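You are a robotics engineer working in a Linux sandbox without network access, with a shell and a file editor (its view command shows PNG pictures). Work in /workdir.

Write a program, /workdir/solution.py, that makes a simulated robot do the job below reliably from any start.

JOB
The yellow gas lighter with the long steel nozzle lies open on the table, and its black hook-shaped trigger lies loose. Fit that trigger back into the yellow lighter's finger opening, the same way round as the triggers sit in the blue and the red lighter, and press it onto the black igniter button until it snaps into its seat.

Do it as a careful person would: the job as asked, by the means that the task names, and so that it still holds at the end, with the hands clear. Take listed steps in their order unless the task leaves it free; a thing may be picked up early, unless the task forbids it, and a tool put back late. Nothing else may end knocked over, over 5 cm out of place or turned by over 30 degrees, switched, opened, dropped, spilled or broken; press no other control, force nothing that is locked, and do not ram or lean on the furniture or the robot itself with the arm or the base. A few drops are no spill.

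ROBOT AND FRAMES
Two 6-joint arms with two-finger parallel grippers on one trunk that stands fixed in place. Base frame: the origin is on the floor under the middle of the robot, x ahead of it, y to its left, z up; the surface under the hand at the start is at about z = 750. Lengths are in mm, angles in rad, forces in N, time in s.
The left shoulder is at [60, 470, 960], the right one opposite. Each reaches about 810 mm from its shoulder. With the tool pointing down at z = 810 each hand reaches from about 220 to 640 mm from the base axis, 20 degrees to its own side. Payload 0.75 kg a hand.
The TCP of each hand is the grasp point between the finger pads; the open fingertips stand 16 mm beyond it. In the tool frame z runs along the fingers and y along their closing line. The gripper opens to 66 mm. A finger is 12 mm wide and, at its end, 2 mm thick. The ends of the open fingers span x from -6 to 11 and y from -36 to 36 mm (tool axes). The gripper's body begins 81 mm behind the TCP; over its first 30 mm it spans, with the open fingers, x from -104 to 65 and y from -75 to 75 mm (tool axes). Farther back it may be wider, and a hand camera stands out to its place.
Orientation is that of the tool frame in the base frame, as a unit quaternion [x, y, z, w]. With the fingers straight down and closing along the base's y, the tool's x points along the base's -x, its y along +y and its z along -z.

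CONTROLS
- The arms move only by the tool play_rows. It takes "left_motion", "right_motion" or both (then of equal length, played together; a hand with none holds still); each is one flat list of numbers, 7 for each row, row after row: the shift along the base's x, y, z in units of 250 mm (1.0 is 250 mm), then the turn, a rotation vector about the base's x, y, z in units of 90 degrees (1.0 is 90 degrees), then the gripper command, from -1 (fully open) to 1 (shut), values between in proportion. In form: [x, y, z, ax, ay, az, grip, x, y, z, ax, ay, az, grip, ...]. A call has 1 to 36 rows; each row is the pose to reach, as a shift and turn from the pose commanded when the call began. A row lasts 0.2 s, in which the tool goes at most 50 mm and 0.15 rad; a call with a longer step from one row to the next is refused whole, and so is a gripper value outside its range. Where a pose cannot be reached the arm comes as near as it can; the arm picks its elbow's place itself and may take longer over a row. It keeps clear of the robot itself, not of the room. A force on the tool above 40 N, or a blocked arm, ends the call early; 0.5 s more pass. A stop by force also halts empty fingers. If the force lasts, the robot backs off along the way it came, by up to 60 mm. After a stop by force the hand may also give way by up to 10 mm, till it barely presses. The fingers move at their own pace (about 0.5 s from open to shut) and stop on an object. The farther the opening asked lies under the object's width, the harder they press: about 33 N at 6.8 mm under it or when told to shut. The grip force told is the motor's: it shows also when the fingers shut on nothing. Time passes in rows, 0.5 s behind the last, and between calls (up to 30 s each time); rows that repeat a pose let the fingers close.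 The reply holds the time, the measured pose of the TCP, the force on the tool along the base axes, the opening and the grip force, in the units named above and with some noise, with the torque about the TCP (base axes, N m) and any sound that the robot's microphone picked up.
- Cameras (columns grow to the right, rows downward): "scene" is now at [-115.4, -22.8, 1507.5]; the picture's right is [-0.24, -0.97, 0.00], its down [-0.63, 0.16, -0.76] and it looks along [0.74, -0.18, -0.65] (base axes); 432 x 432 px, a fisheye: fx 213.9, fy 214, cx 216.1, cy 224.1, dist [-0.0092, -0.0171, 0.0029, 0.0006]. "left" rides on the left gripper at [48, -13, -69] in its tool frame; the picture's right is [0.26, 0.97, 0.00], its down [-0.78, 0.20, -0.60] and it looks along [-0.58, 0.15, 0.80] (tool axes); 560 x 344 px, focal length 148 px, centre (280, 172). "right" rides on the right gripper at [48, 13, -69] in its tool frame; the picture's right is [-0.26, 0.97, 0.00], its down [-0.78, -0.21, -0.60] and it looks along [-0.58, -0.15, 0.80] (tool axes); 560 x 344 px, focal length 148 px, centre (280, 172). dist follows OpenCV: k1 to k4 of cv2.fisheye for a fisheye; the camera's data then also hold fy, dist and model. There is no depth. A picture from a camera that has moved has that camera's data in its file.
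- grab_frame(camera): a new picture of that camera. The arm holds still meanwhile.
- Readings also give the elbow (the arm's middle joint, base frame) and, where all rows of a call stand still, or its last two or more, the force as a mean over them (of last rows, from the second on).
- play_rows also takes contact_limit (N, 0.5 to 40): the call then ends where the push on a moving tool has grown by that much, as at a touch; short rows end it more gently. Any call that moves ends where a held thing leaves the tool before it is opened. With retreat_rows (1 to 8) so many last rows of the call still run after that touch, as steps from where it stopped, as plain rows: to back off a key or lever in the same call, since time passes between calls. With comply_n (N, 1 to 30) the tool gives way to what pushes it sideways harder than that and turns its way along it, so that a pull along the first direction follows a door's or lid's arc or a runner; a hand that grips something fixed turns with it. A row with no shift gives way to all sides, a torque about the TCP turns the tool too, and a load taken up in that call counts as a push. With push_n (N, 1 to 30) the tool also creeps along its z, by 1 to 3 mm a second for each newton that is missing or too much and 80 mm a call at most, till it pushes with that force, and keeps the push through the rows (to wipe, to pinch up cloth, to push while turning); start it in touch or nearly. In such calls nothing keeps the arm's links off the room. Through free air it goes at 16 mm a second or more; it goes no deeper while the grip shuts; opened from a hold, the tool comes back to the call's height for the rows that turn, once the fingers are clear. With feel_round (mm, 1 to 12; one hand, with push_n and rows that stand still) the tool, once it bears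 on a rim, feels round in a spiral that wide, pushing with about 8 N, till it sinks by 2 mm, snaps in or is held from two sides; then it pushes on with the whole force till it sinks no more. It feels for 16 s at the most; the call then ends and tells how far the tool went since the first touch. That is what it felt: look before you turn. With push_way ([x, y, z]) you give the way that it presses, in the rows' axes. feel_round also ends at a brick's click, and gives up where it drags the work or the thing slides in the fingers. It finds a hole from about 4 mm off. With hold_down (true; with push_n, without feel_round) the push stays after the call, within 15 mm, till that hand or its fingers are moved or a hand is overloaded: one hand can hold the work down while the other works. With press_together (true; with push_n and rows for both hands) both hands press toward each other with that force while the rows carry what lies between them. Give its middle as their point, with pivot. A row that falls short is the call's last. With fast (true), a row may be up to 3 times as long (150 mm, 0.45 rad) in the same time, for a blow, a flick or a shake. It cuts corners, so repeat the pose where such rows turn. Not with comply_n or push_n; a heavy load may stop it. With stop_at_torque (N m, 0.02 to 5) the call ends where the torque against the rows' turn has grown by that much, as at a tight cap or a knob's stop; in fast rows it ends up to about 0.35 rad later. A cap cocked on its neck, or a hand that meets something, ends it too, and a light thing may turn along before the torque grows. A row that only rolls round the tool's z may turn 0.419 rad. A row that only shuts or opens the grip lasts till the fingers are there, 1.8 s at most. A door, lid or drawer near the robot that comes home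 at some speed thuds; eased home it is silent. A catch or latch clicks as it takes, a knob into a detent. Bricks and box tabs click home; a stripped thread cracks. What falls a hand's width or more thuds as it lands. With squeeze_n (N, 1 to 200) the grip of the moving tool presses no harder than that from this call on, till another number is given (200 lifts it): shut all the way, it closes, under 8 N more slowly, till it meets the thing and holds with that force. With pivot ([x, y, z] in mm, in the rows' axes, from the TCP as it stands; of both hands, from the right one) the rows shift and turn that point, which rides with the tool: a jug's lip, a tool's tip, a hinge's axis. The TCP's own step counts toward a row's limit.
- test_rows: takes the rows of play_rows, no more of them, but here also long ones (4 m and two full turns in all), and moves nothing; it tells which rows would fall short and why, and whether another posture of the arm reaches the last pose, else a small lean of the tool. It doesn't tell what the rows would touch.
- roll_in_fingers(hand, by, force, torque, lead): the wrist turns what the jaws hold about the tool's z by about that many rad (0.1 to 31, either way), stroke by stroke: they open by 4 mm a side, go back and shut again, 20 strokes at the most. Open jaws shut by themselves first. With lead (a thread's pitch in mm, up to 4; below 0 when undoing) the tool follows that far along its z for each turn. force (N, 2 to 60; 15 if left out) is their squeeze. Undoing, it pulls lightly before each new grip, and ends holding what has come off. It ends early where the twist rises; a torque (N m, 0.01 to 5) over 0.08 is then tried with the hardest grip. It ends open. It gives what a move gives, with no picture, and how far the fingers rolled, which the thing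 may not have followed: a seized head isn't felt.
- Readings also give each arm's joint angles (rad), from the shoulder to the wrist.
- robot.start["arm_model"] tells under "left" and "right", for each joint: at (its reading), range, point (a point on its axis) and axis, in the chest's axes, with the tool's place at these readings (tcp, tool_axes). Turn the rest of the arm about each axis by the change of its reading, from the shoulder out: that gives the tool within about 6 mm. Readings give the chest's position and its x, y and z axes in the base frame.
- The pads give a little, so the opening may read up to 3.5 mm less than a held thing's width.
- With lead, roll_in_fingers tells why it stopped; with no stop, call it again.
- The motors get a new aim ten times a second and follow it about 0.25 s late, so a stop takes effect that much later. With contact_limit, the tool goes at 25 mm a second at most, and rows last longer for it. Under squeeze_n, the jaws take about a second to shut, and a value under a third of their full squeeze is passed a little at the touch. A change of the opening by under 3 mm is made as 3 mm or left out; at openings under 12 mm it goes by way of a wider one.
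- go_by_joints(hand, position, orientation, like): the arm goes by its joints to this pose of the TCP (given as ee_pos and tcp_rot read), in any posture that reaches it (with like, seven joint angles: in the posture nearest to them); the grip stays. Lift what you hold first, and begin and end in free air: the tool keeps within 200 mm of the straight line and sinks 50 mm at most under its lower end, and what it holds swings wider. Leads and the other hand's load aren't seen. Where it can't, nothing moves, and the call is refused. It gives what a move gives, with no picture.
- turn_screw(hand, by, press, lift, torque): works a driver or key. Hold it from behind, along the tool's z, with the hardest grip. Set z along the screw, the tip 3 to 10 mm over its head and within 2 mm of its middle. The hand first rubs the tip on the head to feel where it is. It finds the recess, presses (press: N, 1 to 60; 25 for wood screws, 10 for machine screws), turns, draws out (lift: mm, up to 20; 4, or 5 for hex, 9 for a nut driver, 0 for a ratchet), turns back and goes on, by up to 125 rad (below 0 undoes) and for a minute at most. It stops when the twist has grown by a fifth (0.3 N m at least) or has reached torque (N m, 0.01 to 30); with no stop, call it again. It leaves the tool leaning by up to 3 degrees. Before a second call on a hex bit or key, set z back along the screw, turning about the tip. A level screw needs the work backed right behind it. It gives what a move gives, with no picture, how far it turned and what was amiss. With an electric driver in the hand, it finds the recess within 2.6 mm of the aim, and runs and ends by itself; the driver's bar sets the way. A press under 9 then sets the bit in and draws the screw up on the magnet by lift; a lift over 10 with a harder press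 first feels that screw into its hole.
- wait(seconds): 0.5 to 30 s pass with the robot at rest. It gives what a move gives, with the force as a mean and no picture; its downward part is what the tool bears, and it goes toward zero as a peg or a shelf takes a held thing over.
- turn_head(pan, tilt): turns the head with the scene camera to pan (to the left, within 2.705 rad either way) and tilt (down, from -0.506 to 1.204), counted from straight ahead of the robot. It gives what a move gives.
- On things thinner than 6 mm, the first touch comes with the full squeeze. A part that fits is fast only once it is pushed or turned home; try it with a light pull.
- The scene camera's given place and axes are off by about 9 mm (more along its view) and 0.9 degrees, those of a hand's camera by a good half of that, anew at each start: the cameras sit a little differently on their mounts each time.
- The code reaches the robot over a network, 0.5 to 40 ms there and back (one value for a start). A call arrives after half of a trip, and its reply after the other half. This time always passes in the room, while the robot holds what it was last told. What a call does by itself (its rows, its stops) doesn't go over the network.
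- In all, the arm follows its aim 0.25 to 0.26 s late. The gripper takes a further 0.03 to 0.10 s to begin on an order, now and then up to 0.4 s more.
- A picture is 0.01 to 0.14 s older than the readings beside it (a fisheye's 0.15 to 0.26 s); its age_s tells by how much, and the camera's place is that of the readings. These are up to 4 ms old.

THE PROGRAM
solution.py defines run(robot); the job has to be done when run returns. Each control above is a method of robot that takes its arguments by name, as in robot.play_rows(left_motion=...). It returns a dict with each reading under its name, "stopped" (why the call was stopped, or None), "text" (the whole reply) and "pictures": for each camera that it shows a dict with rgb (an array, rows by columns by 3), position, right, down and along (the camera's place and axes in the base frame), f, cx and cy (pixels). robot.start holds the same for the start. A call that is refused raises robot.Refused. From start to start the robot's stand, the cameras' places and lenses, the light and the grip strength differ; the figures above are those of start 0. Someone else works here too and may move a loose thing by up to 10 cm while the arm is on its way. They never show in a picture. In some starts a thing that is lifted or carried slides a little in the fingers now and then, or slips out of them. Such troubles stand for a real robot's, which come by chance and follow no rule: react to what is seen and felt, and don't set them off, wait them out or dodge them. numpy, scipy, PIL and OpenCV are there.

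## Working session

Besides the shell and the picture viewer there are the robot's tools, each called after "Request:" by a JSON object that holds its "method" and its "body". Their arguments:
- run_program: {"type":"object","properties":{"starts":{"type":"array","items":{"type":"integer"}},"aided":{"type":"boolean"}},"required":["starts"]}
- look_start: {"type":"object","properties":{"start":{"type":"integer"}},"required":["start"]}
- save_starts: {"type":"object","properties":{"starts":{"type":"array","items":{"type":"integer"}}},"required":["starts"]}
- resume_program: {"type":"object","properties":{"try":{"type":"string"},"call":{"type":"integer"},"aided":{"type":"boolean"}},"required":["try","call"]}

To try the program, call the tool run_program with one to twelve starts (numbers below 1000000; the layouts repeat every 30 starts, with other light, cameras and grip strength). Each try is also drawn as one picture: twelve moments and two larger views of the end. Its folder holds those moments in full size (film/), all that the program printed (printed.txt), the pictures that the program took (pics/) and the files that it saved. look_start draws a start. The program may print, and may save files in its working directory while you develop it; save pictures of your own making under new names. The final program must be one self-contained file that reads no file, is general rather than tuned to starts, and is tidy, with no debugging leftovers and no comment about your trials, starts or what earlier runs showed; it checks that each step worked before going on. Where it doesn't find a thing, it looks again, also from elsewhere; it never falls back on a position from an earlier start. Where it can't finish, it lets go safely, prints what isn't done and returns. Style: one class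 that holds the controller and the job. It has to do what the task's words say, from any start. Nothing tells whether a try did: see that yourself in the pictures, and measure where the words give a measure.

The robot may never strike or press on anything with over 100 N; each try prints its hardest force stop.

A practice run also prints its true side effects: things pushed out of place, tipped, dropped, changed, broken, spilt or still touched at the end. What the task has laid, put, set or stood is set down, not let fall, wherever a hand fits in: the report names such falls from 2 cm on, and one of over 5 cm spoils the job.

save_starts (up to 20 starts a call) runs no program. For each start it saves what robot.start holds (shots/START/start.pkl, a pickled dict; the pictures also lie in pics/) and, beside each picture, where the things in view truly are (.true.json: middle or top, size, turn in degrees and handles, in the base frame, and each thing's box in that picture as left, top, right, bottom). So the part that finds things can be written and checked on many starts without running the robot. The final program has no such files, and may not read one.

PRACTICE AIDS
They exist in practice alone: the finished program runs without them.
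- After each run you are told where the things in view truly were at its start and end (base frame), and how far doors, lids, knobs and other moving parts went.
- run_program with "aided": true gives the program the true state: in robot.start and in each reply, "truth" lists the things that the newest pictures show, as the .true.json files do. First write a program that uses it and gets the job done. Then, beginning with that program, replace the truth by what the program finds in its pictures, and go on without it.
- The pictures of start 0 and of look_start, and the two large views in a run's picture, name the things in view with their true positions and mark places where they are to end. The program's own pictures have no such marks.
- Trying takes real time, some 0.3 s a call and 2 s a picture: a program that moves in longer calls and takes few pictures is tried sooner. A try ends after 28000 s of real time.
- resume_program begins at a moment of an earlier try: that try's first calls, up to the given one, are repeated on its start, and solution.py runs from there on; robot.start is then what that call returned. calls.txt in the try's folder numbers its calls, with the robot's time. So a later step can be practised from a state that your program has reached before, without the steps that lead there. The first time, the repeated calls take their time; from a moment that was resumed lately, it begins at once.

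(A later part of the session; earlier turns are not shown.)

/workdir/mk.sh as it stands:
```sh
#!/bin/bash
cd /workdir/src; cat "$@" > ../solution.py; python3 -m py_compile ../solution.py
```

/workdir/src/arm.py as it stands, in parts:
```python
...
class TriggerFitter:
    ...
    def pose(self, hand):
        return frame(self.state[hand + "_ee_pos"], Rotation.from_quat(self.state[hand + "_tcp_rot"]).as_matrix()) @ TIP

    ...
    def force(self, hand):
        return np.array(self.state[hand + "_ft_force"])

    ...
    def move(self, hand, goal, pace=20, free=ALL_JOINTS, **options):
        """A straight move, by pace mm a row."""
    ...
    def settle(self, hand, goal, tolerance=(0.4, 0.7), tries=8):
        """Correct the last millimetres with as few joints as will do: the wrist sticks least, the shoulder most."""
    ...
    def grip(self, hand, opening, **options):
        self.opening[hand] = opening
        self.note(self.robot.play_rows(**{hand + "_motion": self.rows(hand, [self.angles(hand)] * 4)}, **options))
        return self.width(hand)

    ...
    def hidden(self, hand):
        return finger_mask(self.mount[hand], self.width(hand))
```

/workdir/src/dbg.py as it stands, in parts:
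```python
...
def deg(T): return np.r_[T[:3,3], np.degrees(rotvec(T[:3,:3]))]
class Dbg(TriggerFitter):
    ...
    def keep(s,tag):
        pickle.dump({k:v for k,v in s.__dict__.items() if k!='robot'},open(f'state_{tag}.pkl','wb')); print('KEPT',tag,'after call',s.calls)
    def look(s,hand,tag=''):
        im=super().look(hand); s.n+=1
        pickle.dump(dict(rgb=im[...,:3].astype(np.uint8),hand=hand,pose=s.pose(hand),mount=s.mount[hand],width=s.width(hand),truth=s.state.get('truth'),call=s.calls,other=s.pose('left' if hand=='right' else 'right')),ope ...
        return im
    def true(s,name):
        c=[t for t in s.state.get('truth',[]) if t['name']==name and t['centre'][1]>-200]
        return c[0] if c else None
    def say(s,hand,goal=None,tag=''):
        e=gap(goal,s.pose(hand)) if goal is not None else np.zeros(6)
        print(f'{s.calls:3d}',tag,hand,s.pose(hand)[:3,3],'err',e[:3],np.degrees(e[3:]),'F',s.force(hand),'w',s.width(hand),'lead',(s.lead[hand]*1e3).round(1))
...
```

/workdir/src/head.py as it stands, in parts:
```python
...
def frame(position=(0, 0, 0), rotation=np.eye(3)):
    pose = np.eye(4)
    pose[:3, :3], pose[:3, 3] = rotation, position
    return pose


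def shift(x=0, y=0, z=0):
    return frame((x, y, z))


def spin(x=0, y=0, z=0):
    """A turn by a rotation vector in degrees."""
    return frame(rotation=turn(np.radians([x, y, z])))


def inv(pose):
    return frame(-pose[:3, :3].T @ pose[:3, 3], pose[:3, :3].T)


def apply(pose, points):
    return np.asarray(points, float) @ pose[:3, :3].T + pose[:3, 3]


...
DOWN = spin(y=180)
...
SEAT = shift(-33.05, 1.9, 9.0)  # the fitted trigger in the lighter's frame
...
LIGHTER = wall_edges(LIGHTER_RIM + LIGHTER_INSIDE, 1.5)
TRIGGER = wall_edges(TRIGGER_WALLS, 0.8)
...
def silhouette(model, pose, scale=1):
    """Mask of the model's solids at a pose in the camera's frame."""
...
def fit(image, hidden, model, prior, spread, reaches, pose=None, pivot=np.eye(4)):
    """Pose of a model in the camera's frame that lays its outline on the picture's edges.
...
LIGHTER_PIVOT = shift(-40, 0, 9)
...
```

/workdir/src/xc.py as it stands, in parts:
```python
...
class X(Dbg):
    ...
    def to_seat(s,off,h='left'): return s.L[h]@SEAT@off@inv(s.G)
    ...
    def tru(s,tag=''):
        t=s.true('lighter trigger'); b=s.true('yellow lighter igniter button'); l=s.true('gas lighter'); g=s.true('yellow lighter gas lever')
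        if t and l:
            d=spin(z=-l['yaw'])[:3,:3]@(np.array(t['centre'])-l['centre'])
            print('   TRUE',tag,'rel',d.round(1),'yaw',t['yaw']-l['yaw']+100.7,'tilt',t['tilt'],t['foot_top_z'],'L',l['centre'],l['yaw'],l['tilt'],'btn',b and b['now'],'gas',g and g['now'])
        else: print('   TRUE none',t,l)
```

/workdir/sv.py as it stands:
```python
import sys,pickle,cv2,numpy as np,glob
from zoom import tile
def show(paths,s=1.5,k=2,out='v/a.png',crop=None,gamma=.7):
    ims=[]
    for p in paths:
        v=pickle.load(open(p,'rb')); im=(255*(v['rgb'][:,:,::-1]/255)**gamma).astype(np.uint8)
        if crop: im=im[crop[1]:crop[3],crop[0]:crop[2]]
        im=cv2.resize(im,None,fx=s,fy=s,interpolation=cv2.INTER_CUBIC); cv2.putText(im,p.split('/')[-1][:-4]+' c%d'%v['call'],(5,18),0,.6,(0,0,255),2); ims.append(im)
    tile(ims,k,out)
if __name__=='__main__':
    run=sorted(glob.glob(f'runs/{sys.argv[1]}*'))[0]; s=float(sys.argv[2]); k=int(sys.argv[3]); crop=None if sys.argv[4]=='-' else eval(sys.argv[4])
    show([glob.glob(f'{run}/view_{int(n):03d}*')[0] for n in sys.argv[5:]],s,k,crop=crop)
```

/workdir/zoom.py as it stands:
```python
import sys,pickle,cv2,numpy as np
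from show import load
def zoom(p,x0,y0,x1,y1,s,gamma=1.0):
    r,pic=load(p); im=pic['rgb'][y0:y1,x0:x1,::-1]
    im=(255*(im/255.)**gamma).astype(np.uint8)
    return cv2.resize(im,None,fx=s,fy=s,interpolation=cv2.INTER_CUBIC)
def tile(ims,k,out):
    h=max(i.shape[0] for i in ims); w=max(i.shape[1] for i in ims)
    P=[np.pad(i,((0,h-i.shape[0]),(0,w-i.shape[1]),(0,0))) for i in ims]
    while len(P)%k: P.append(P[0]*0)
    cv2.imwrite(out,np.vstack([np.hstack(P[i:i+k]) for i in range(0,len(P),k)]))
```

```bash
cd /workdir; cat > src/xd.py <<'E'
def rescale(P,s,p=(0,0,0)):
    return shift(*((s-1)*apply(P,p)))@P
class Y(X):
    sT=.94; sL=.975
    def loc(s,h,im,hid,model,guess,spread,reaches,scale,pivot=np.eye(4)):
        eye=s.eye(h); p=pivot[:3,3]
        P,sh,n=fit(im,hid,model,rescale(inv(eye)@guess,1/scale,p),spread,reaches,pivot=pivot)
        return eye@rescale(P,scale,p),sh,n
    def both(s,tag='',h='left',held=True):
        im=s.look(h); hid=s.hidden(h)
        T,sh,n=s.loc(h,im,hid,TRIGGER,s.pose(h)@s.G if held else s.T,(1.5,1.5,.1,2,2,4) if held else (2,2,1,5,5,5),(3,2,2,1.5,1.5),s.sT); s.T=T
        if held: s.G=inv(s.pose(h))@T
        hid=hid|cv2.dilate(silhouette(TRIGGER,rescale(inv(s.eye(h))@T,1/s.sT)),np.ones((5,5)))
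        L,sh2,n2=s.loc(h,im,hid,LIGHTER,s.L[h],(6,6,.05,.05,.05,5),(10,7,5,4,3,2,2,1.5),s.sL,LIGHTER_PIVOT); s.L[h]=L
        print(s.calls,tag,'err',deg(inv(L@SEAT)@T).round(1),'%.2f/%d %.2f/%d'%(sh,n,sh2,n2),'grasp',deg(inv(GRASP)@inv(s.G)).round(1) if held else '','F',s.force(h)); s.tru()
E
cat > src/x11.py <<'E'
GRASP = shift(-6.5, 9.8, -2.0) @ spin(z=-90-8) @ DOWN
def run(robot):
    c=Y(robot,'/workdir/runs/024_start0/state_around.pkl'); h='left'; c.calls=0; c.verbose=False
    c.T=shift(387.1,17.2,755.2)@spin(-1.1,1.1,11.2)
    def trig(tag):
        im=c.look(h); c.T,sh,n=c.loc(h,im,c.hidden(h),TRIGGER,c.T,(3,3,.1,1,1,5),(3,2,2,1.5,1.5),c.sT); t=c.true('lighter trigger')
        print(tag,deg(c.T),'%.2f/%d'%(sh,n),'grasp',deg(inv(GRASP)@inv(inv(c.pose(h))@c.T)).round(1),t['centre'],t['yaw'],t['tilt'])
    c.move(h,shift(z=3)@c.pose(h),2); trig('up')
    for k in range(2): print(c.settle(h,c.T@GRASP,(.5,.5))); trig('at')
    print(c.grip(h,0)); trig('gripped'); c.G=inv(c.pose(h))@c.T
    c.move(h,shift(z=30)@c.pose(h),5); c.T=c.pose(h)@c.G; trig('lifted'); c.G=inv(c.pose(h))@c.T
    c.L[h]=shift(333.5,109,750.7)@spin(-.3,1.2,-.8)
    c.move(h,c.to_seat(shift(6,0,24))); c.both()
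    for up in (18,12):
        g=c.to_seat(shift(6,0,up)); ok=c.settle(h,g); c.both(f'up{up} {ok}')
    c.keep('hover')
    for x,up in ((6,8),(6,4),(6,1),(6,0),(5,0),(4,0),(3,0),(2,0),(1,0),(0,0),(-1,0),(0,3),(0,6)):
        g=c.to_seat(shift(x,0,up)); ok=c.settle(h,g,tries=5); c.both(f'x{x} up{up} {ok}')
        if (x,up)==(6,0): c.keep('out')
E
./mk.sh head.py arm.py dbg.py xc.py xd.py x11.py
```

```text
(no output)
```

Request:
{"method": "resume_program", "body": {"try": "024_start0", "call": 34, "aided": true}}

```text
start 0: the program ran to its end; ended at 120 s after 101 calls; force stops 0; side effects: lighter trigger is still touched; picture: runs/026_start0/film.png
truly, at the start (base frame, mm): yellow lighter igniter button middle [277.0, 111.0, 759.0], slid to -0.0 (shut 0.0, open 4.0); lighter trigger middle [385.0, 13.0, 754.0], turned -90.0 degrees; ignition wire middle [305.0, 108.0, 761.0]; gas lighter middle [331.0, 105.0, 757.0], turned 0.0 degrees; gas hose middle [298.0, 105.0, 756.0]; yellow lighter gas lever middle [266.0, 101.0, 761.0], slid to -0.0 (shut 0.0, open 4.0); tape roll middle [572.0, 345.0, 763.0], turned -70.0 degrees; lighter cover middle [548.0, 184.0, 755.0], turned 58.0 degrees; small screwdriver middle [575.0, -7.0, 758.0], turned 51.0 degrees; tweezers middle [505.0, 476.0, 754.0], turned -8.0 degrees; lighter cover middle [525.0, -243.0, 764.0], turned 3.0 degrees; lighter trigger middle [548.0, -239.0, 759.0], turned -90.0 degrees; gas lighter middle [581.0, -240.0, 757.0], turned 3.0 degrees; pliers middle [498.0, 562.0, 758.0], turned -22.0 degrees; tape tile middle [635.0, 425.0, 751.0], turned -82.0 degrees; lighter collar middle [640.0, -16.0, 759.0], turned -174.0 degrees
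truly, at the end (base frame, mm): lighter trigger middle [258.0, 121.0, 766.0], turned -102.0 degrees; ignition wire middle [265.0, 120.0, 758.0]; gas lighter middle [291.0, 118.0, 757.0], turned 1.0 degrees; lighter cover middle [525.0, -243.0, 764.0], turned 3.0 degrees; lighter cover middle [548.0, 184.0, 755.0], turned 58.0 degrees; lighter cover middle [535.0, -317.0, 764.0], turned -4.0 degrees; nozzle insulator middle [537.0, 45.0, 754.0], turned -62.0 degrees; gas lighter middle [581.0, -240.0, 757.0], turned 3.0 degrees; lighter trigger middle [548.0, -239.0, 759.0], turned -90.0 degrees; gas lighter middle [592.0, -320.0, 757.0], turned -4.0 degrees; lighter trigger middle [558.0, -315.0, 759.0], turned -90.0 degrees; small screwdriver middle [575.0, -7.0, 758.0], turned 51.0 degrees; lace mat middle [600.0, 100.0, 750.0], its own corners [[476.0, 273.0, 750.0], [476.0, -73.0, 750.0], [724.0, -74.0, 750.0], [724.0, 273.0, 750.0]], 100% lying open; lighter collar middle [597.0, -246.0, 759.0], turned 5.0 degrees; lighter collar middle [606.0, -328.0, 759.0], turned -2.0 degrees; tape roll middle [572.0, 345.0, 763.0], turned -70.0 degrees
truly, parts that move: yellow lighter igniter button slides from 0 (shut) to 4 (open) mm: -0 at the start, -0 to -0 on the way, -0 at the end; yellow lighter gas lever slides from 0 (shut) to 4 (open) mm: -0 at the start, -0 to -0 on the way, -0 at the end; yellow lighter flame lever turns from -14 (shut) to 14 (open) degrees: 0 at the start, 0 to 0 on the way, 0 at the end
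 0.6 -1.2 -0.3 -0. ] 0.00/0 0.89/42 grasp [ 0.6 -0.2  0.2  0.5  0.1  0.2] F [ 5.3 -6.4  5.2]
   TRUE  rel [-26.    1.5   2. ] yaw -0.29999999999999716 tilt 1 [756.0, 764.0] L [332.0, 104.0, 758.0] -1.0 6 btn -0.0 gas -0.0
KEPT out after call 47
53 x5 up0 False err [ 7.1 -1.5  0.4 -0.7  0.7 -0.2] 0.00/0 0.97/36 grasp [ 0.6 -0.2  0.2  0.5  0.1  0.2] F [ 0.3 -1.6  7.5]
   TRUE  rel [-26.   3.   3.] yaw -1.2999999999999972 tilt 1 [755.0, 764.0] L [329.0, 107.0, 757.0] 0.0 5 btn -0.0 gas -0.0
59 x4 up0 False err [ 7.6 -1.5 -0.   0.3  0.5  0.4] 0.00/0 0.90/36 grasp [ 0.6 -0.2  0.2  0.5  0.1  0.2] F [ 5.8 -5.1  8.7]
   TRUE  rel [-26.    2.5   2. ] yaw -1.2999999999999972 tilt 1 [755.0, 764.0] L [326.0, 109.0, 757.0] -1.0 4 btn -0.0 gas -0.0
65 x3 up0 False err [ 7.  -1.4 -0.3  1.1  1.2  0.2] 0.00/0 1.00/32 grasp [ 0.6 -0.2  0.2  0.5  0.1  0.2] F [ 3.2 -3.6  7.4]
   TRUE  rel [-26.    1.5   2. ] yaw -1.2999999999999972 tilt 2 [754.0, 764.0] L [321.0, 111.0, 757.0] -1.0 3 btn -0.0 gas -0.0
71 x2 up0 True err [ 7.  -1.6  0.3 -0.2 -0.7 -0.4] 0.00/0 0.91/43 grasp [ 0.6 -0.2  0.2  0.5  0.1  0.2] F [ 1.2 -3.2 -0.4]
   TRUE  rel [-26.    1.5   3. ] yaw -1.2999999999999972 tilt 0 [756.0, 764.0] L [316.0, 112.0, 757.0] -1.0 5 btn -0.0 gas -0.0
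77 x1 up0 False err [ 6.3 -0.9  0.1  0.   0.8 -0.1] 0.00/0 0.91/30 grasp [ 0.6 -0.2  0.2  0.5  0.1  0.2] F [ 3.4 -3.9  0.6]
   TRUE  rel [-26.    2.5   3. ] yaw -1.2999999999999972 tilt 1 [756.0, 764.0] L [310.0, 112.0, 757.0] -1.0 3 btn -0.0 gas -0.0
83 x0 up0 False err [ 6.  -0.8 -0.2  0.9  0.9 -0. ] 0.00/0 0.93/27 grasp [ 0.6 -0.2  0.2  0.5  0.1  0.2] F [ 3.7 -3.4  2.1]
   TRUE  rel [-27.    2.5   2. ] yaw -1.2999999999999972 tilt 2 [755.0, 764.0] L [304.0, 113.0, 757.0] -1.0 4 btn -0.0 gas -0.0
89 x-1 up0 False err [ 5.6 -1.1 -0.2  0.1 -0.9 -0.4] 0.00/0 1.00/38 grasp [ 0.6 -0.2  0.2  0.5  0.1  0.2] F [ 7.2 -8.  -0.6]
   TRUE  rel [-27.   2.   3.] yaw -2.299999999999997 tilt 1 [756.0, 764.0] L [297.0, 114.0, 757.0] 0.0 5 btn -0.0 gas -0.0
95 x0 up3 False err [ 5.9 -3.8  3.   1.4  0.2 -0.6] 0.00/0 1.00/89 grasp [ 0.6 -0.2  0.2  0.5  0.1  0.2] F [ 5.  -6.3 -0.5]
   TRUE  rel [-27.   -0.5   6. ] yaw -2.299999999999997 tilt 1 [759.0, 768.0] L [291.0, 118.0, 757.0] 1.0 0 btn -0.0 gas -0.0
101 x0 up6 True err [-0.2 -0.4  5.7  0.5 -0.4 -0.2] 0.00/0 0.96/68 grasp [ 0.6 -0.2  0.2  0.5  0.1  0.2] F [ 3.  -4.1 -3.5]
   TRUE  rel [-32.9   3.6   9. ] yaw -2.299999999999997 tilt 1 [762.0, 771.0] L [291.0, 118.0, 757.0] 1.0 0 btn -0.0 gas -0.0
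```

```bash
cd /workdir; head -24 runs/026_start0/printed.txt | cut -c1-170
```

```text
up [386.72  17.53 755.19  -0.73   1.02  11.28] 1.00/116 grasp [-2.   0.5  1.8  0.1 -0.9 -0.3] [385.0, 13.0, 754.0] -90.0 0
True
at [386.57  17.5  755.19  -0.58   0.9   11.21] 1.00/117 grasp [-0.4  0.3 -0.3  0.5 -0.5 -0.3] [385.0, 13.0, 754.0] -90.0 0
True
at [386.74  17.26 755.19  -1.11   1.    11.19] 1.00/119 grasp [ 0.5 -0.  -0.   0.4  0.2  0.3] [385.0, 13.0, 754.0] -90.0 0
11.5
gripped [386.74  17.26 755.19  -1.11   1.    11.19] 0.00/0 grasp [ 0.6 -0.2  0.2  0.5  0.1  0.2] [384.0, 12.0, 754.0] -90.0 0
lifted [385.43  18.2  779.51  -0.83   1.38  11.11] 0.00/0 grasp [ 0.6 -0.2  0.2  0.5  0.1  0.2] [383.0, 13.0, 779.0] -90.0 1
15  err [ 8.8 -1.9 33.1 -0.8  0.   0.1] 0.00/0 0.94/182 grasp [ 0.6 -0.2  0.2  0.5  0.1  0.2] F [ 10.8 -13.8  -4.8]
   TRUE  rel [-23.   1.  35.] yaw -1.2999999999999972 tilt 0 [788.0, 797.0] L [331.0, 105.0, 757.0] 0.0 0 btn -0.0 gas -0.0
24 up18 False err [ 4.9 -0.3 18.2  0.6 -0.3 -0.2] 0.00/0 0.94/109 grasp [ 0.6 -0.2  0.2  0.5  0.1  0.2] F [-5.9 10.   1. ]
   TRUE  rel [-27.   3.  21.] yaw -2.299999999999997 tilt 1 [773.0, 782.0] L [331.0, 105.0, 757.0] 0.0 0 btn -0.0 gas -0.0
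32 up12 True err [ 5.7  0.3 12.7 -0.4 -1.2  0.2] 0.00/0 0.99/85 grasp [ 0.6 -0.2  0.2  0.5  0.1  0.2] F [-6.   7.   0.2]
   TRUE  rel [-27.   3.  15.] yaw -1.2999999999999972 tilt 1 [768.0, 776.0] L [331.0, 105.0, 757.0] 0.0 0 btn -0.0 gas -0.0
KEPT hover after call 32
36 x6 up8 True err [ 5.9  0.4  8.4  0.1  0.1 -0.3] 0.00/0 0.97/58 grasp [ 0.6 -0.2  0.2  0.5  0.1  0.2] F [-5.7  7.3  1.1]
   TRUE  rel [-26.   3.  11.] yaw -2.299999999999997 tilt 1 [764.0, 772.0] L [331.0, 105.0, 757.0] 0.0 0 btn -0.0 gas -0.0
39 x6 up4 True err [ 6.1  0.1  3.6 -1.1 -0.7  0.2] 0.00/0 1.00/38 grasp [ 0.6 -0.2  0.2  0.5  0.1  0.2] F [ 4.1 -5.7  2.2]
   TRUE  rel [-26.   3.   6.] yaw -1.2999999999999972 tilt 1 [759.0, 767.0] L [331.0, 105.0, 757.0] 0.0 0 btn -0.0 gas -0.0
41 x6 up1 True err [ 6.2 -0.4  2.  -1.5 -0.9 -0.2] 0.00/0 0.97/38 grasp [ 0.6 -0.2  0.2  0.5  0.1  0.2] F [ 3.3 -4.4  2.9]
   TRUE  rel [-26.   3.   4.] yaw -1.2999999999999972 tilt 1 [757.0, 766.0] L [331.0, 105.0, 757.0] 0.0 0 btn -0.0 gas -0.0
47 x6 up0 False err [ 7.5 -1.6  0.6 -1.2 -0.3 -0. ] 0.00/0 0.89/42 grasp [ 0.6 -0.2  0.2  0.5  0.1  0.2] F [ 5.3 -6.4  5.2]
   TRUE  rel [-26.    1.5   2. ] yaw -0.29999999999999716 tilt 1 [756.0, 764.0] L [332.0, 104.0, 758.0] -1.0 6 btn -0.0 gas -0.0
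KEPT out after call 47
```

```bash
cd /workdir; ls runs/026_start0 | grep view | head -3; rm -f v/a.png; python3 sv.py 026 3.2 2 "(150,60,400,240)" 12 15 18 19
```

```text
view_008_left.pkl
view_009_left.pkl
view_010_left.pkl
```

View /workdir/v/a.png

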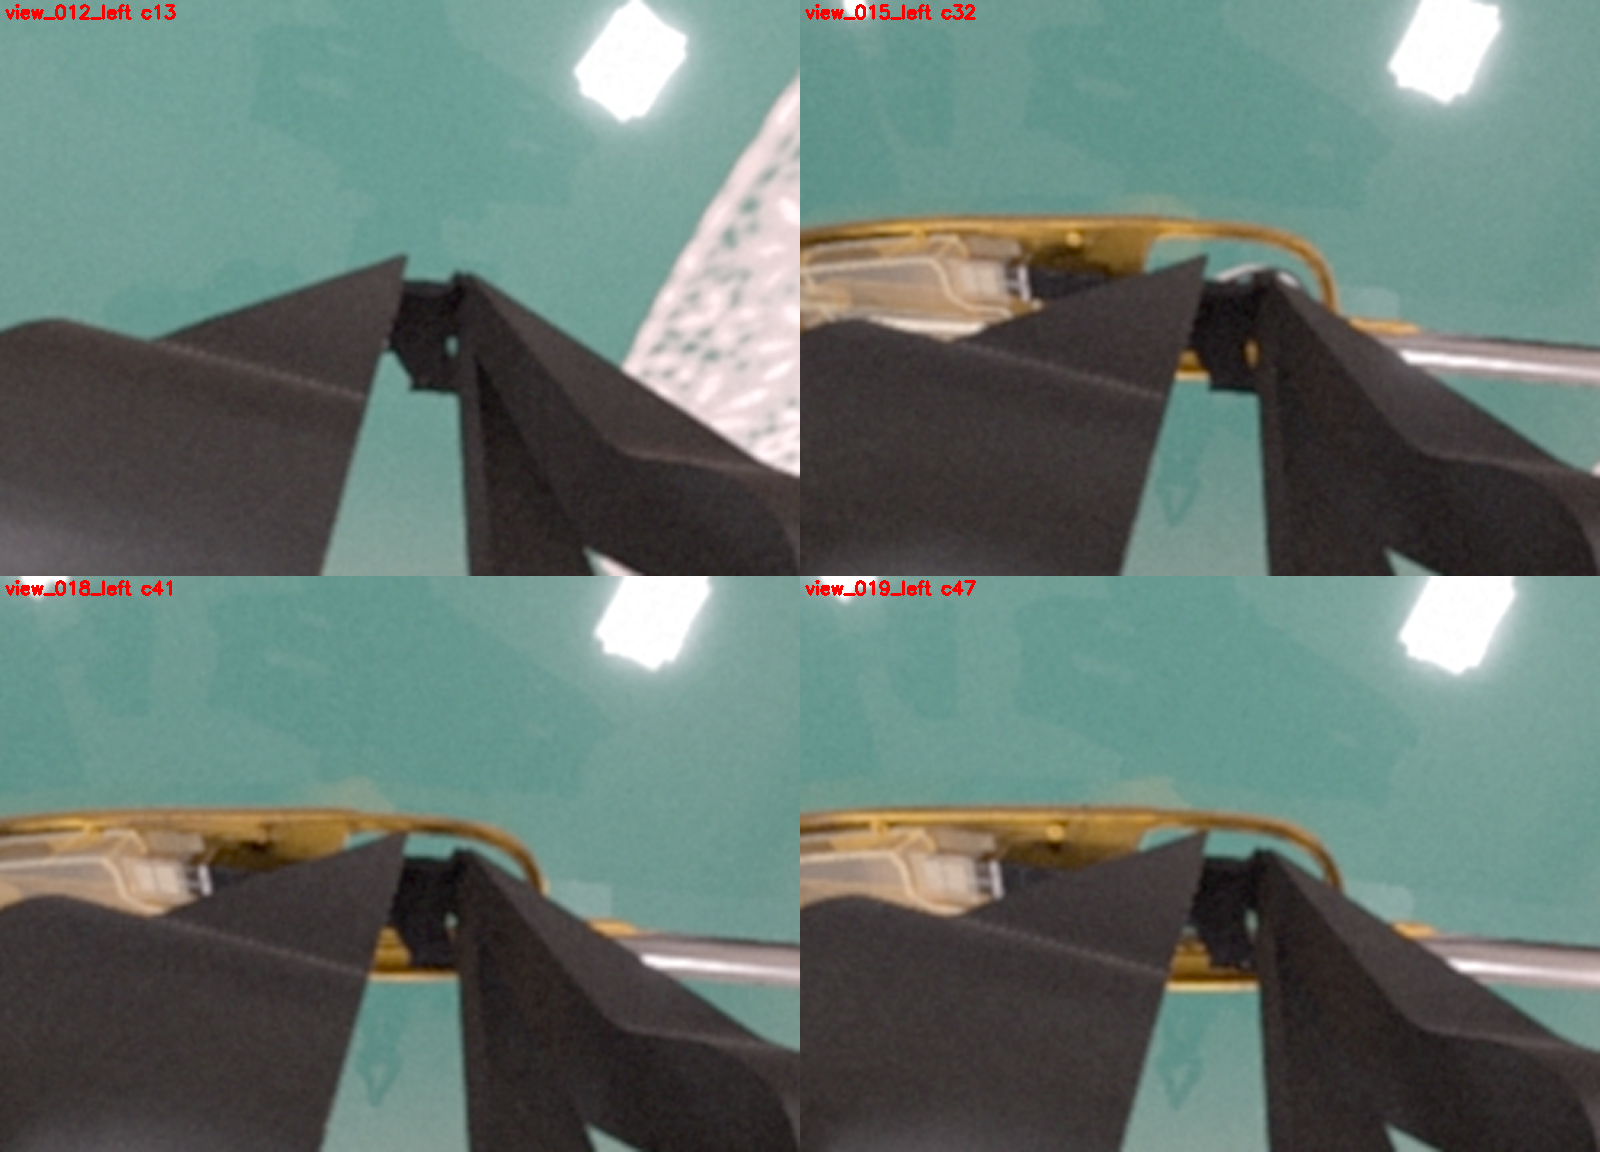

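```bash
cd /workdir; cat > src/x11.py <<'E'
GRASP = shift(-6.5, 9.0, 0.5) @ spin(z=-90-8) @ DOWN
def run(robot):
    c=Y(robot,'/workdir/runs/024_start0/state_around.pkl'); h='left'; c.calls=0; c.verbose=False
    c.T=shift(387.1,17.2,755.2)@spin(-1.1,1.1,11.2)
    def trig(tag):
        im=c.look(h); c.T,sh,n=c.loc(h,im,c.hidden(h),TRIGGER,c.T,(3,3,.1,1,1,5),(3,2,2,1.5,1.5),c.sT); t=c.true('lighter trigger')
        print(tag,deg(c.T),'%.2f/%d'%(sh,n),'grasp',deg(inv(GRASP)@inv(inv(c.pose(h))@c.T)).round(1),t['centre'],t['yaw'],t['tilt'])
    c.move(h,shift(z=4)@c.pose(h),2); trig('up')
    for k in range(2): print(c.settle(h,c.T@GRASP,(.4,.4))); trig('at')
    print(c.grip(h,0)); trig('gripped'); c.G=inv(c.pose(h))@c.T
    c.move(h,shift(z=30)@c.pose(h),5); c.T=c.pose(h)@c.G; trig('lifted'); c.G=inv(c.pose(h))@c.T
    c.L[h]=shift(333.5,109,750.7)@spin(-.3,1.2,-.8)
    c.move(h,c.to_seat(shift(6,0,20))); c.both()
    for up in (12,):
        g=c.to_seat(shift(6,0,up)@spin(z=1)); ok=c.settle(h,g); c.both(f'up{up} {ok}')
    c.keep('hover')
    for x,up in ((6,6),(6,2),(6,0),(4.5,0),(3,0),(1.5,0),(0,0),(-1,0),(0,2),(0,5)):
        g=c.to_seat(shift(x,0,up)@spin(z=1)); ok=c.settle(h,g,tries=4); c.both(f'x{x} up{up} {ok}')
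        if (x,up) in ((6,0),(0,0)): c.keep(f'x{x}')
E
./mk.sh head.py arm.py dbg.py xc.py xd.py x11.py
```

```text
(no output)
```

Request:
{"method": "resume_program", "body": {"try": "024_start0", "call": 34, "aided": true}}

```text
start 0: the program ran to its end; ended at 99 s after 77 calls; force stops 0; side effects: lighter trigger is still touched; picture: runs/027_start0/film.png
truly, at the start (base frame, mm): yellow lighter igniter button middle [277.0, 111.0, 759.0], slid to -0.0 (shut 0.0, open 4.0); lighter trigger middle [385.0, 13.0, 754.0], turned -90.0 degrees; ignition wire middle [305.0, 108.0, 761.0]; gas lighter middle [331.0, 105.0, 757.0], turned 0.0 degrees; gas hose middle [298.0, 105.0, 756.0]; yellow lighter gas lever middle [266.0, 101.0, 761.0], slid to -0.0 (shut 0.0, open 4.0); tape roll middle [572.0, 345.0, 763.0], turned -70.0 degrees; lighter cover middle [548.0, 184.0, 755.0], turned 58.0 degrees; small screwdriver middle [575.0, -7.0, 758.0], turned 51.0 degrees; tweezers middle [505.0, 476.0, 754.0], turned -8.0 degrees; lighter cover middle [525.0, -243.0, 764.0], turned 3.0 degrees; lighter trigger middle [548.0, -239.0, 759.0], turned -90.0 degrees; gas lighter middle [581.0, -240.0, 757.0], turned 3.0 degrees; pliers middle [498.0, 562.0, 758.0], turned -22.0 degrees; tape tile middle [635.0, 425.0, 751.0], turned -82.0 degrees; lighter collar middle [640.0, -16.0, 759.0], turned -174.0 degrees
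truly, at the end (base frame, mm): lighter trigger middle [295.0, 112.0, 765.0], turned -96.0 degrees; ignition wire middle [301.0, 113.0, 758.0]; gas hose middle [294.0, 109.0, 756.0]; gas lighter middle [327.0, 113.0, 757.0], turned 6.0 degrees; lighter cover middle [548.0, 184.0, 755.0], turned 58.0 degrees; lighter cover middle [525.0, -243.0, 764.0], turned 3.0 degrees; lighter cover middle [535.0, -317.0, 764.0], turned -4.0 degrees; gas lighter middle [581.0, -240.0, 757.0], turned 3.0 degrees; small screwdriver middle [575.0, -7.0, 758.0], turned 51.0 degrees; lighter trigger middle [548.0, -239.0, 759.0], turned -90.0 degrees; lace mat middle [600.0, 100.0, 750.0], its own corners [[476.0, 273.0, 750.0], [476.0, -73.0, 750.0], [724.0, -74.0, 750.0], [724.0, 273.0, 750.0]], 100% lying open; gas lighter middle [592.0, -320.0, 757.0], turned -4.0 degrees; lighter trigger middle [558.0, -315.0, 759.0], turned -90.0 degrees; lighter collar middle [597.0, -246.0, 759.0], turned 5.0 degrees; tape roll middle [572.0, 345.0, 763.0], turned -70.0 degrees; lighter collar middle [606.0, -328.0, 759.0], turned -2.0 degrees
truly, parts that move: yellow lighter igniter button slides from 0 (shut) to 4 (open) mm: -0 at the start, -0 to -0 on the way, -0 at the end; yellow lighter gas lever slides from 0 (shut) to 4 (open) mm: -0 at the start, -0 to -0 on the way, -0 at the end; yellow lighter flame lever turns from -14 (shut) to 14 (open) degrees: 0 at the start, 0 to 0 on the way, 0 at the end
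0.   0.9] 0.00/0 1.00/67 grasp [ 1.6 -0.6 -0.5  0.7  0.5 -0. ] F [ 4.3 -5.3  0.8]
   TRUE  rel [-27.   3.   9.] yaw -0.29999999999999716 tilt 1 [761.0, 770.0] L [331.0, 105.0, 757.0] 0.0 0 btn -0.0 gas None
42 x6 up2 True err [ 6.1  0.2  2.8 -0.8 -0.7  0.5] 0.00/0 0.95/41 grasp [ 1.6 -0.6 -0.5  0.7  0.5 -0. ] F [ 4.  -6.   2.3]
   TRUE  rel [-26.   4.   5.] yaw -1.2999999999999972 tilt 0 [758.0, 767.0] L [331.0, 105.0, 757.0] 0.0 0 btn -0.0 gas None
47 x6 up0 False err [ 4.7  0.6 -0.5 -1.  -0.9  1.1] 0.00/0 1.00/21 grasp [ 1.6 -0.6 -0.5  0.7  0.5 -0. ] F [-5.5  8.2 -1. ]
   TRUE  rel [-28.   4.   2.] yaw -0.29999999999999716 tilt 0 [755.0, 763.0] L [331.0, 106.0, 757.0] 0.0 0 btn -0.0 gas None
KEPT x6 after call 47
52 x4.5 up0 False err [ 5.9  0.5  0.4 -0.9 -0.9  0.4] 0.00/0 0.90/26 grasp [ 1.6 -0.6 -0.5  0.7  0.5 -0. ] F [-3.2  6.8  0.7]
   TRUE  rel [-27.   4.   3.] yaw -0.29999999999999716 tilt 1 [756.0, 764.0] L [331.0, 106.0, 757.0] 0.0 0 btn -0.0 gas None
54 x3 up0 True err [ 3.1  0.3  0.2 -0.9 -0.2  1.4] 0.00/0 0.97/28 grasp [ 1.6 -0.6 -0.5  0.7  0.5 -0. ] F [-4.5  5.9 -0.1]
   TRUE  rel [-30.   4.   3.] yaw -0.29999999999999716 tilt 0 [756.0, 764.0] L [331.0, 106.0, 757.0] 0.0 0 btn -0.0 gas None
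59 x1.5 up0 False err [ 0.7 -1.3  0.6 -0.8  0.6 -1.5] 0.00/0 0.97/69 grasp [ 1.6 -0.6 -0.5  0.7  0.5 -0. ] F [-2.3  3.4 -0.3]
   TRUE  rel [-32.9   2.7   3. ] yaw -3.299999999999997 tilt 1 [756.0, 765.0] L [331.0, 109.0, 757.0] 3.0 0 btn -0.0 gas None
64 x0 up0 False err [ 1.3 -1.5  0.6 -0.6  0.5 -0.6] 0.00/0 0.97/67 grasp [ 1.6 -0.6 -0.5  0.7  0.5 -0. ] F [-1.   2.3  0.8]
   TRUE  rel [-31.9   2.8   3. ] yaw -3.299999999999997 tilt 1 [756.0, 765.0] L [331.0, 111.0, 757.0] 5.0 0 btn -0.0 gas None
KEPT x0 after call 64
69 x-1 up0 False err [ 1.  -1.7  0.4 -0.8  0.8  0.2] 0.00/0 1.00/66 grasp [ 1.6 -0.6 -0.5  0.7  0.5 -0. ] F [ 4.3 -7.7  0.1]
   TRUE  rel [-31.9   2.4   3. ] yaw -2.299999999999997 tilt 1 [756.0, 765.0] L [330.0, 111.0, 757.0] 6.0 0 btn -0.0 gas None
72 x0 up2 True err [ 1.  -1.5  1.4 -0.1  1.2  0.6] 0.00/0 1.00/66 grasp [ 1.6 -0.6 -0.5  0.7  0.5 -0. ] F [-5.2  7.4 -2.1]
   TRUE  rel [-31.9   2.4   4. ] yaw -1.2999999999999972 tilt 2 [757.0, 766.0] L [329.0, 112.0, 757.0] 6.0 0 btn -0.0 gas None
77 x0 up5 False err [ 0.9 -0.8  4.9  1.6  0.9  0.6] 0.00/0 1.00/72 grasp [ 1.6 -0.6 -0.5  0.7  0.5 -0. ] F [ 3.4 -5.3  2.2]
   TRUE  rel [-31.9   2.4   8. ] yaw -1.2999999999999972 tilt 3 [760.0, 770.0] L [327.0, 113.0, 757.0] 6.0 0 btn -0.0 gas None
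```

```bash
cd /workdir; head -18 runs/027_start0/printed.txt | cut -c1-170
```

```text
up [386.96  17.56 755.18  -0.73   0.96  11.06] 1.00/113 grasp [-1.1  1.   4.4 -0.1 -0.8 -0.4] [385.0, 13.0, 754.0] -90.0 0
False
at [386.54  17.6  755.18  -0.86   1.04  11.07] 1.00/118 grasp [-0.2 -0.9  0.5  0.6 -0.2  0.3] [385.0, 13.0, 754.0] -90.0 0
True
at [386.56  17.43 755.19  -1.18   1.07  11.06] 1.00/119 grasp [ 0.1  0.3 -0.3  0.3  0.1 -0. ] [385.0, 13.0, 754.0] -90.0 0
11.5
gripped [386.56  17.43 755.19  -1.18   1.07  11.06] 0.00/0 grasp [ 1.6 -0.6 -0.5  0.7  0.5 -0. ] [383.0, 13.0, 754.0] -90.0 0
lifted [386.09  17.92 779.83  -0.85   1.21  10.98] 0.00/0 grasp [ 1.6 -0.6 -0.5  0.7  0.5 -0. ] [383.0, 14.0, 779.0] -90.0 0
26  err [ 8.4 -3.1 30.5 -0.8 -0.4  0.2] 0.00/0 0.96/191 grasp [ 1.6 -0.6 -0.5  0.7  0.5 -0. ] F [ 10.3 -13.4  -5.3]
   TRUE  rel [-24.   1.  33.] yaw -1.2999999999999972 tilt 0 [786.0, 794.0] L [331.0, 105.0, 757.0] 0.0 0 btn -0.0 gas -0.0
35 up12 True err [ 5.4 -0.2 11.7 -1.1 -0.6  0.7] 0.00/0 0.96/97 grasp [ 1.6 -0.6 -0.5  0.7  0.5 -0. ] F [ 5.1 -7.7  0.3]
   TRUE  rel [-27.   3.  14.] yaw -1.2999999999999972 tilt 0 [767.0, 775.0] L [331.0, 105.0, 757.0] 0.0 0 btn -0.0 gas None
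KEPT hover after call 35
40 x6 up6 False err [ 5.3 -0.5  5.9 -0.3  0.   0.9] 0.00/0 1.00/67 grasp [ 1.6 -0.6 -0.5  0.7  0.5 -0. ] F [ 4.3 -5.3  0.8]
   TRUE  rel [-27.   3.   9.] yaw -0.29999999999999716 tilt 1 [761.0, 770.0] L [331.0, 105.0, 757.0] 0.0 0 btn -0.0 gas None
42 x6 up2 True err [ 6.1  0.2  2.8 -0.8 -0.7  0.5] 0.00/0 0.95/41 grasp [ 1.6 -0.6 -0.5  0.7  0.5 -0. ] F [ 4.  -6.   2.3]
   TRUE  rel [-26.   4.   5.] yaw -1.2999999999999972 tilt 0 [758.0, 767.0] L [331.0, 105.0, 757.0] 0.0 0 btn -0.0 gas None
47 x6 up0 False err [ 4.7  0.6 -0.5 -1.  -0.9  1.1] 0.00/0 1.00/21 grasp [ 1.6 -0.6 -0.5  0.7  0.5 -0. ] F [-5.5  8.2 -1. ]
```

```bash
cd /workdir; cat src/x6.py; cut -c1-200 runs/020_start0/printed.txt | tail -14; cat t4.py | head -40; sed -n 78,84p runs/027_start0/calls.txt | cut -c1-120
```

```text
def run(robot):
    c=X(robot,'/workdir/runs/010_start0/state_hover.pkl'); h='left'; c.calls=0; c.verbose=False
    c.L[h]=shift(334,110.6,748)@spin(2.4,-.7,-.5); c.G=inv(GRASP@shift(.03,-.42,.64)@spin(0,-.2,-1.35))
    r='right'; H=lambda x,y,z: shift(331+x,100+y,750+z)@spin(x=42)@DOWN
    c.opening[r]=24
    c.move(r,H(112,-150,110)); c.say(r); c.look(r)
    c.move(r,H(112,-25,45),10); c.say(r,H(112,-25,45)); c.look(r); c.look(h)
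    g=H(112,-10,25); c.settle(r,g,(1,1)); c.say(r,g); c.look(r); c.tru()
    c.keep('r')
  1  right [441.01 -51.37 849.69] err [0. 0. 0.] [0. 0. 0.] F [-13.5  -9.8   3.1] w 24.3 lead [-1.8  6.6 -4.   0.4 -0.5 -0.6]
  3  right [444.59  70.63 785.9 ] err [ 1.59 -4.37 -9.1 ] [-0.53  0.61 -0.63] F [-14.  -18.    5.3] w 24.3 lead [ 1.8  6.8 -4.  -0.8  1.8  0.6]
 13  right [445.77  92.68 781.21] err [2.77 2.68 6.21] [1.33 1.41 0.17] F [17.   4.  -8.5] w 24.3 lead [ 0.8 -6.8  4.   1.2 -1.8 -2. ]
   TRUE  rel [-32.  -5.  22.] yaw -0.29999999999999716 tilt 4 [773.0, 785.0] L [331.0, 105.0, 757.0] 0.0 0 btn -0.0 gas -0.0
KEPT r after call 14
import pickle,numpy as np,sys
from solution import *
class R: start=pickle.load(open('shots/0/start.pkl','rb'))
c=TriggerFitter(R)
np.set_printoptions(precision=2,suppress=True,linewidth=220)
print(c.chain['right']['range'].T); print(c.chain['right']['point']); print(c.chain['right']['axis'])
def ik(h,g):
    q=c.angles(h); s=c.pose(h); st=gap(s,g)
    for k in range(1,9): q,m=c.inverse(h,advance(s,st*k/8),q)
    return q,m
for L in ((331,105),(381,105),(381,55),(381,5)):
  for xn in (60,120):
    for lean in (20,30,40,50,60):
        out=[]
        for ly in (-20,0,20):
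            g=shift(L[0]+xn,L[1]-5,757)@spin(x=lean)@spin(y=ly)@DOWN
            q,m=ik('right',g); out.append('%5.1f %.2f %5.2f %5.2f'%(size(m[:3]),q[1],q[3],q[4]))
        print(L,xn,lean,' | '.join(out))
78 75.6 s play_rows
79 76.5 s play_rows
80 77.5 s play_rows
81 77.5 s grab_frame
82 78.4 s play_rows
83 79.4 s play_rows
84 80.3 s play_rows
```

View /workdir/runs/027_start0/film.png

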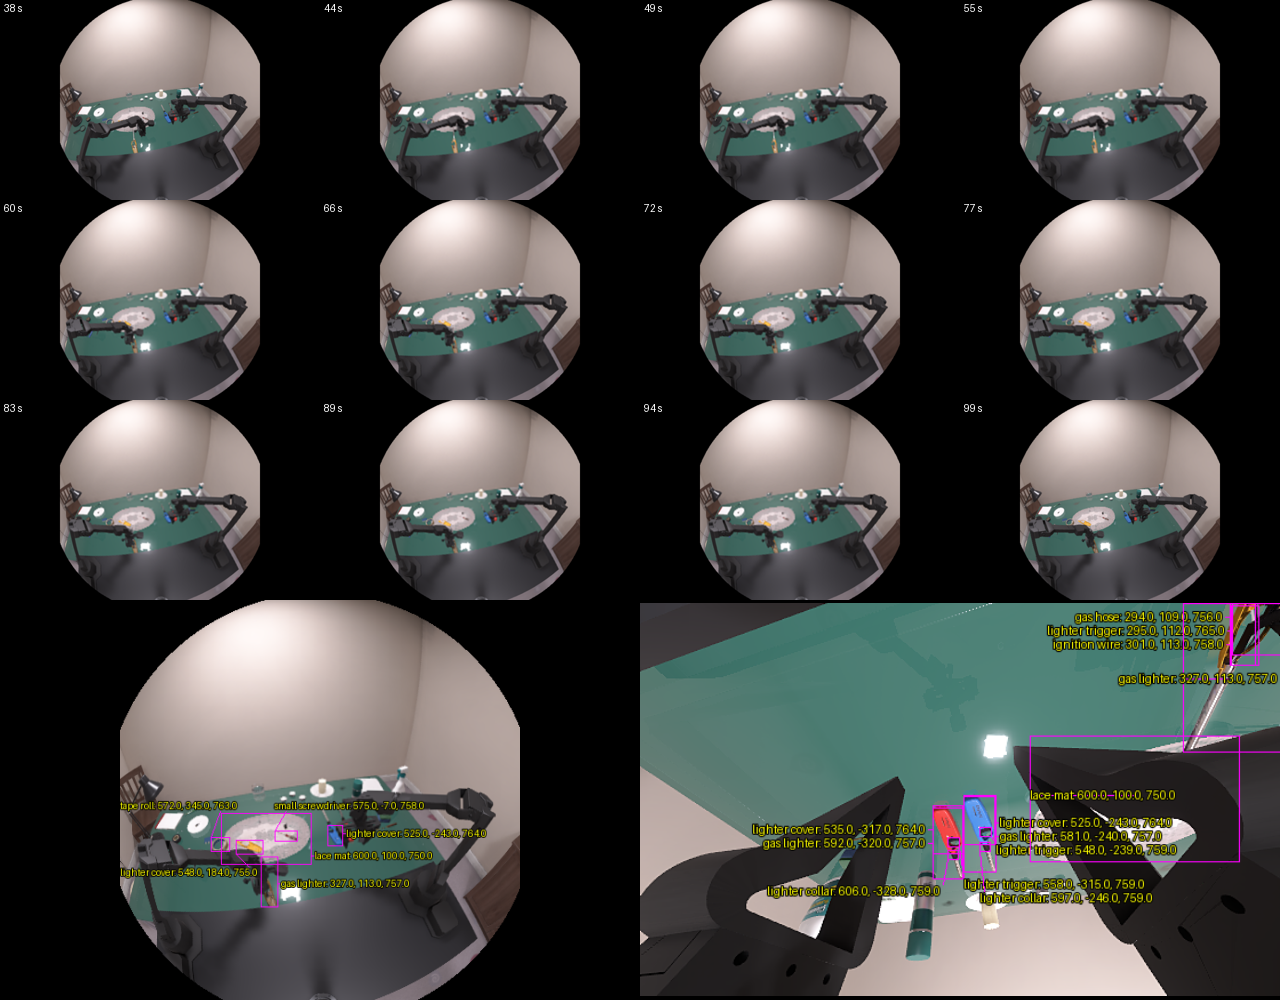

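```bash
cd /workdir; cat > src/x12.py <<'E'
GRASP = shift(-6.5, 9.0, 0.5) @ spin(z=-90-8) @ DOWN
def run(robot):
    c=Y(robot,'/workdir/runs/027_start0/state_x6.pkl'); h='left'; r='right'; c.calls=0; c.verbose=False
    c.both()
    L0=c.L[h]; P=L0@shift(-45,0,0); g0=c.pose(h)
    for a in (-30,-60,-90):
        M=shift(x=-a/3)@frame(P[:3,3])@spin(z=a)@inv(frame(P[:3,3])); c.move(h,shift(z=.7)@M@g0); c.look(h); c.tru(a)
    l=c.true('gas lighter'); c.L[h]=M@L0@shift(-45,0,0)@spin(z=l['yaw']+90)@shift(45,0,0); c.both()
    c.move(h,shift(z=14)@c.pose(h),4); c.both(); c.both()
    l=c.true('gas lighter'); L=shift(l['centre'][0],l['centre'][1],750)@spin(z=l['yaw'])
    H=lambda x,z: L@shift(x,-5,z)@spin(y=30)@spin(z=180)@DOWN
    c.opening[r]=34
    c.move(r,shift(L[0,3],-220,880)@spin(z=45)@DOWN); c.move(r,H(135,60)); c.say(r,H(135,60)); c.look(r)
    c.move(r,H(108,25),8); c.settle(r,H(108,25),(1,1),4); c.say(r,H(108,25)); c.look(r); c.both()
    c.keep('r')
E
./mk.sh head.py arm.py dbg.py xc.py xd.py x12.py
```

```text
(no output)
```

Request:
{"method": "resume_program", "body": {"try": "027_start0", "call": 81, "aided": true}}

```text
start 0: the program ran to its end; ended at 96 s after 20 calls; force stops 0; side effects: lighter was pushed out of place; lighter trigger is still touched; picture: runs/028_start0/film.png
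truly, at the start (base frame, mm): yellow lighter igniter button middle [277.0, 111.0, 759.0], slid to -0.0 (shut 0.0, open 4.0); lighter trigger middle [385.0, 13.0, 754.0], turned -90.0 degrees; ignition wire middle [305.0, 108.0, 761.0]; gas lighter middle [331.0, 105.0, 757.0], turned 0.0 degrees; gas hose middle [298.0, 105.0, 756.0]; yellow lighter gas lever middle [266.0, 101.0, 761.0], slid to -0.0 (shut 0.0, open 4.0); tape roll middle [572.0, 345.0, 763.0], turned -70.0 degrees; lighter cover middle [548.0, 184.0, 755.0], turned 58.0 degrees; small screwdriver middle [575.0, -7.0, 758.0], turned 51.0 degrees; tweezers middle [505.0, 476.0, 754.0], turned -8.0 degrees; lighter cover middle [525.0, -243.0, 764.0], turned 3.0 degrees; lighter trigger middle [548.0, -239.0, 759.0], turned -90.0 degrees; gas lighter middle [581.0, -240.0, 757.0], turned 3.0 degrees; pliers middle [498.0, 562.0, 758.0], turned -22.0 degrees; tape tile middle [635.0, 425.0, 751.0], turned -82.0 degrees; lighter collar middle [640.0, -16.0, 759.0], turned -174.0 degrees
truly, at the end (base frame, mm): lighter trigger middle [322.0, 90.0, 772.0], turned 168.0 degrees; gas lighter middle [324.0, 67.0, 757.0], turned -72.0 degrees; nozzle insulator middle [537.0, 45.0, 754.0], turned -62.0 degrees; lighter cover middle [525.0, -243.0, 764.0], turned 3.0 degrees; lace mat middle [600.0, 100.0, 750.0], its own corners [[476.0, 273.0, 750.0], [476.0, -73.0, 750.0], [724.0, -74.0, 750.0], [724.0, 273.0, 750.0]], 100% lying open; lighter cover middle [535.0, -317.0, 764.0], turned -4.0 degrees; tape roll middle [572.0, 345.0, 763.0], turned -70.0 degrees
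truly, parts that move: yellow lighter igniter button slides from 0 (shut) to 4 (open) mm: -0 at the start, -0 to -0 on the way, -0 at the end; yellow lighter gas lever slides from 0 (shut) to 4 (open) mm: -0 at the start, -0 to -0 on the way, -0 at the end
1  err [ 5.1  0.5 -0.6 -1.  -0.9  0.6] 0.00/0 0.96/23 grasp [ 1.6 -0.6 -0.5  0.7  0.5 -0. ] F [-4.8  8.2 -2.4]
   TRUE  rel [-28.   4.   2.] yaw -0.29999999999999716 tilt 0 [755.0, 763.0] L [331.0, 106.0, 757.0] 0.0 0 btn -0.0 gas None
   TRUE -30 rel [-24.3   4.4   1. ] yaw -19.299999999999997 tilt 0 [755.0, 763.0] L [334.0, 92.0, 758.0] -11.0 0 btn -0.0 gas None
   TRUE -60 rel [-23.9   4.1   1. ] yaw -18.299999999999997 tilt 1 [754.0, 762.0] L [333.0, 77.0, 757.0] -42.0 0 btn -0.0 gas None
   TRUE -90 rel [-24.7   4.9   1. ] yaw 341.7 tilt 0 [754.0, 762.0] L [324.0, 67.0, 757.0] -72.0 0 btn -0.0 gas None
8  err [  7.5   0.4  -1.   -2.2  -0.9 -16. ] 0.00/0 0.57/51 grasp [ 1.6 -0.6 -0.5  0.7  0.5 -0. ] F [-8.  12.6  3.8]
   TRUE  rel [-24.7   4.9   1. ] yaw 341.7 tilt 0 [754.0, 762.0] L [324.0, 67.0, 757.0] -72.0 0 btn -0.0 gas None
10  err [  6.9   0.4   8.5  -2.1  -0.4 -16.1] 0.00/0 0.72/90 grasp [ 1.6 -0.6 -0.5  0.7  0.5 -0. ] F [-1.6  1.4 -8.8]
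   TRUE  rel [-25.7   5.2  11. ] yaw 340.7 tilt 1 [764.0, 772.0] L [324.0, 67.0, 757.0] -72.0 0 btn -0.0 gas None
11  err [  7.    0.3   8.4  -2.1  -0.4 -16. ] 0.00/0 0.74/92 grasp [ 1.6 -0.6 -0.5  0.7  0.5 -0. ] F [-1.6  1.4 -8.8]
   TRUE  rel [-25.7   5.2  11. ] yaw 340.7 tilt 1 [764.0, 772.0] L [324.0, 67.0, 757.0] -72.0 0 btn -0.0 gas None
 13  right [358.82 -63.37 802.4 ] err [-2.14 -0.44 -7.6 ] [-0.15  1.34  0.23] F [-13.5 -11.2   3.1] w 33.9 lead [-0.5  5.7 -1.2  0.4  0.5 -0.6]
 18  right [352.24 -37.82 774.06] err [-0.38 -0.56 -0.94] [-0.61  1.12  0.78] F [ -9.4 -10.8   4.4] w 33.9 lead [ 0.1  3.8  0.1 -0.4  1.8  2. ]
20  err [  9.5   0.8  12.1  -1.8  -0.7 -16. ] 0.00/0 0.73/91 grasp [ 1.6 -0.6 -0.5  0.7  0.5 -0. ] F [ 3.8 -5.3 -4.8]
   TRUE  rel [-22.5   5.2  15. ] yaw 340.7 tilt 0 [768.0, 776.0] L [324.0, 67.0, 757.0] -72.0 0 btn None gas None
KEPT r after call 20
```

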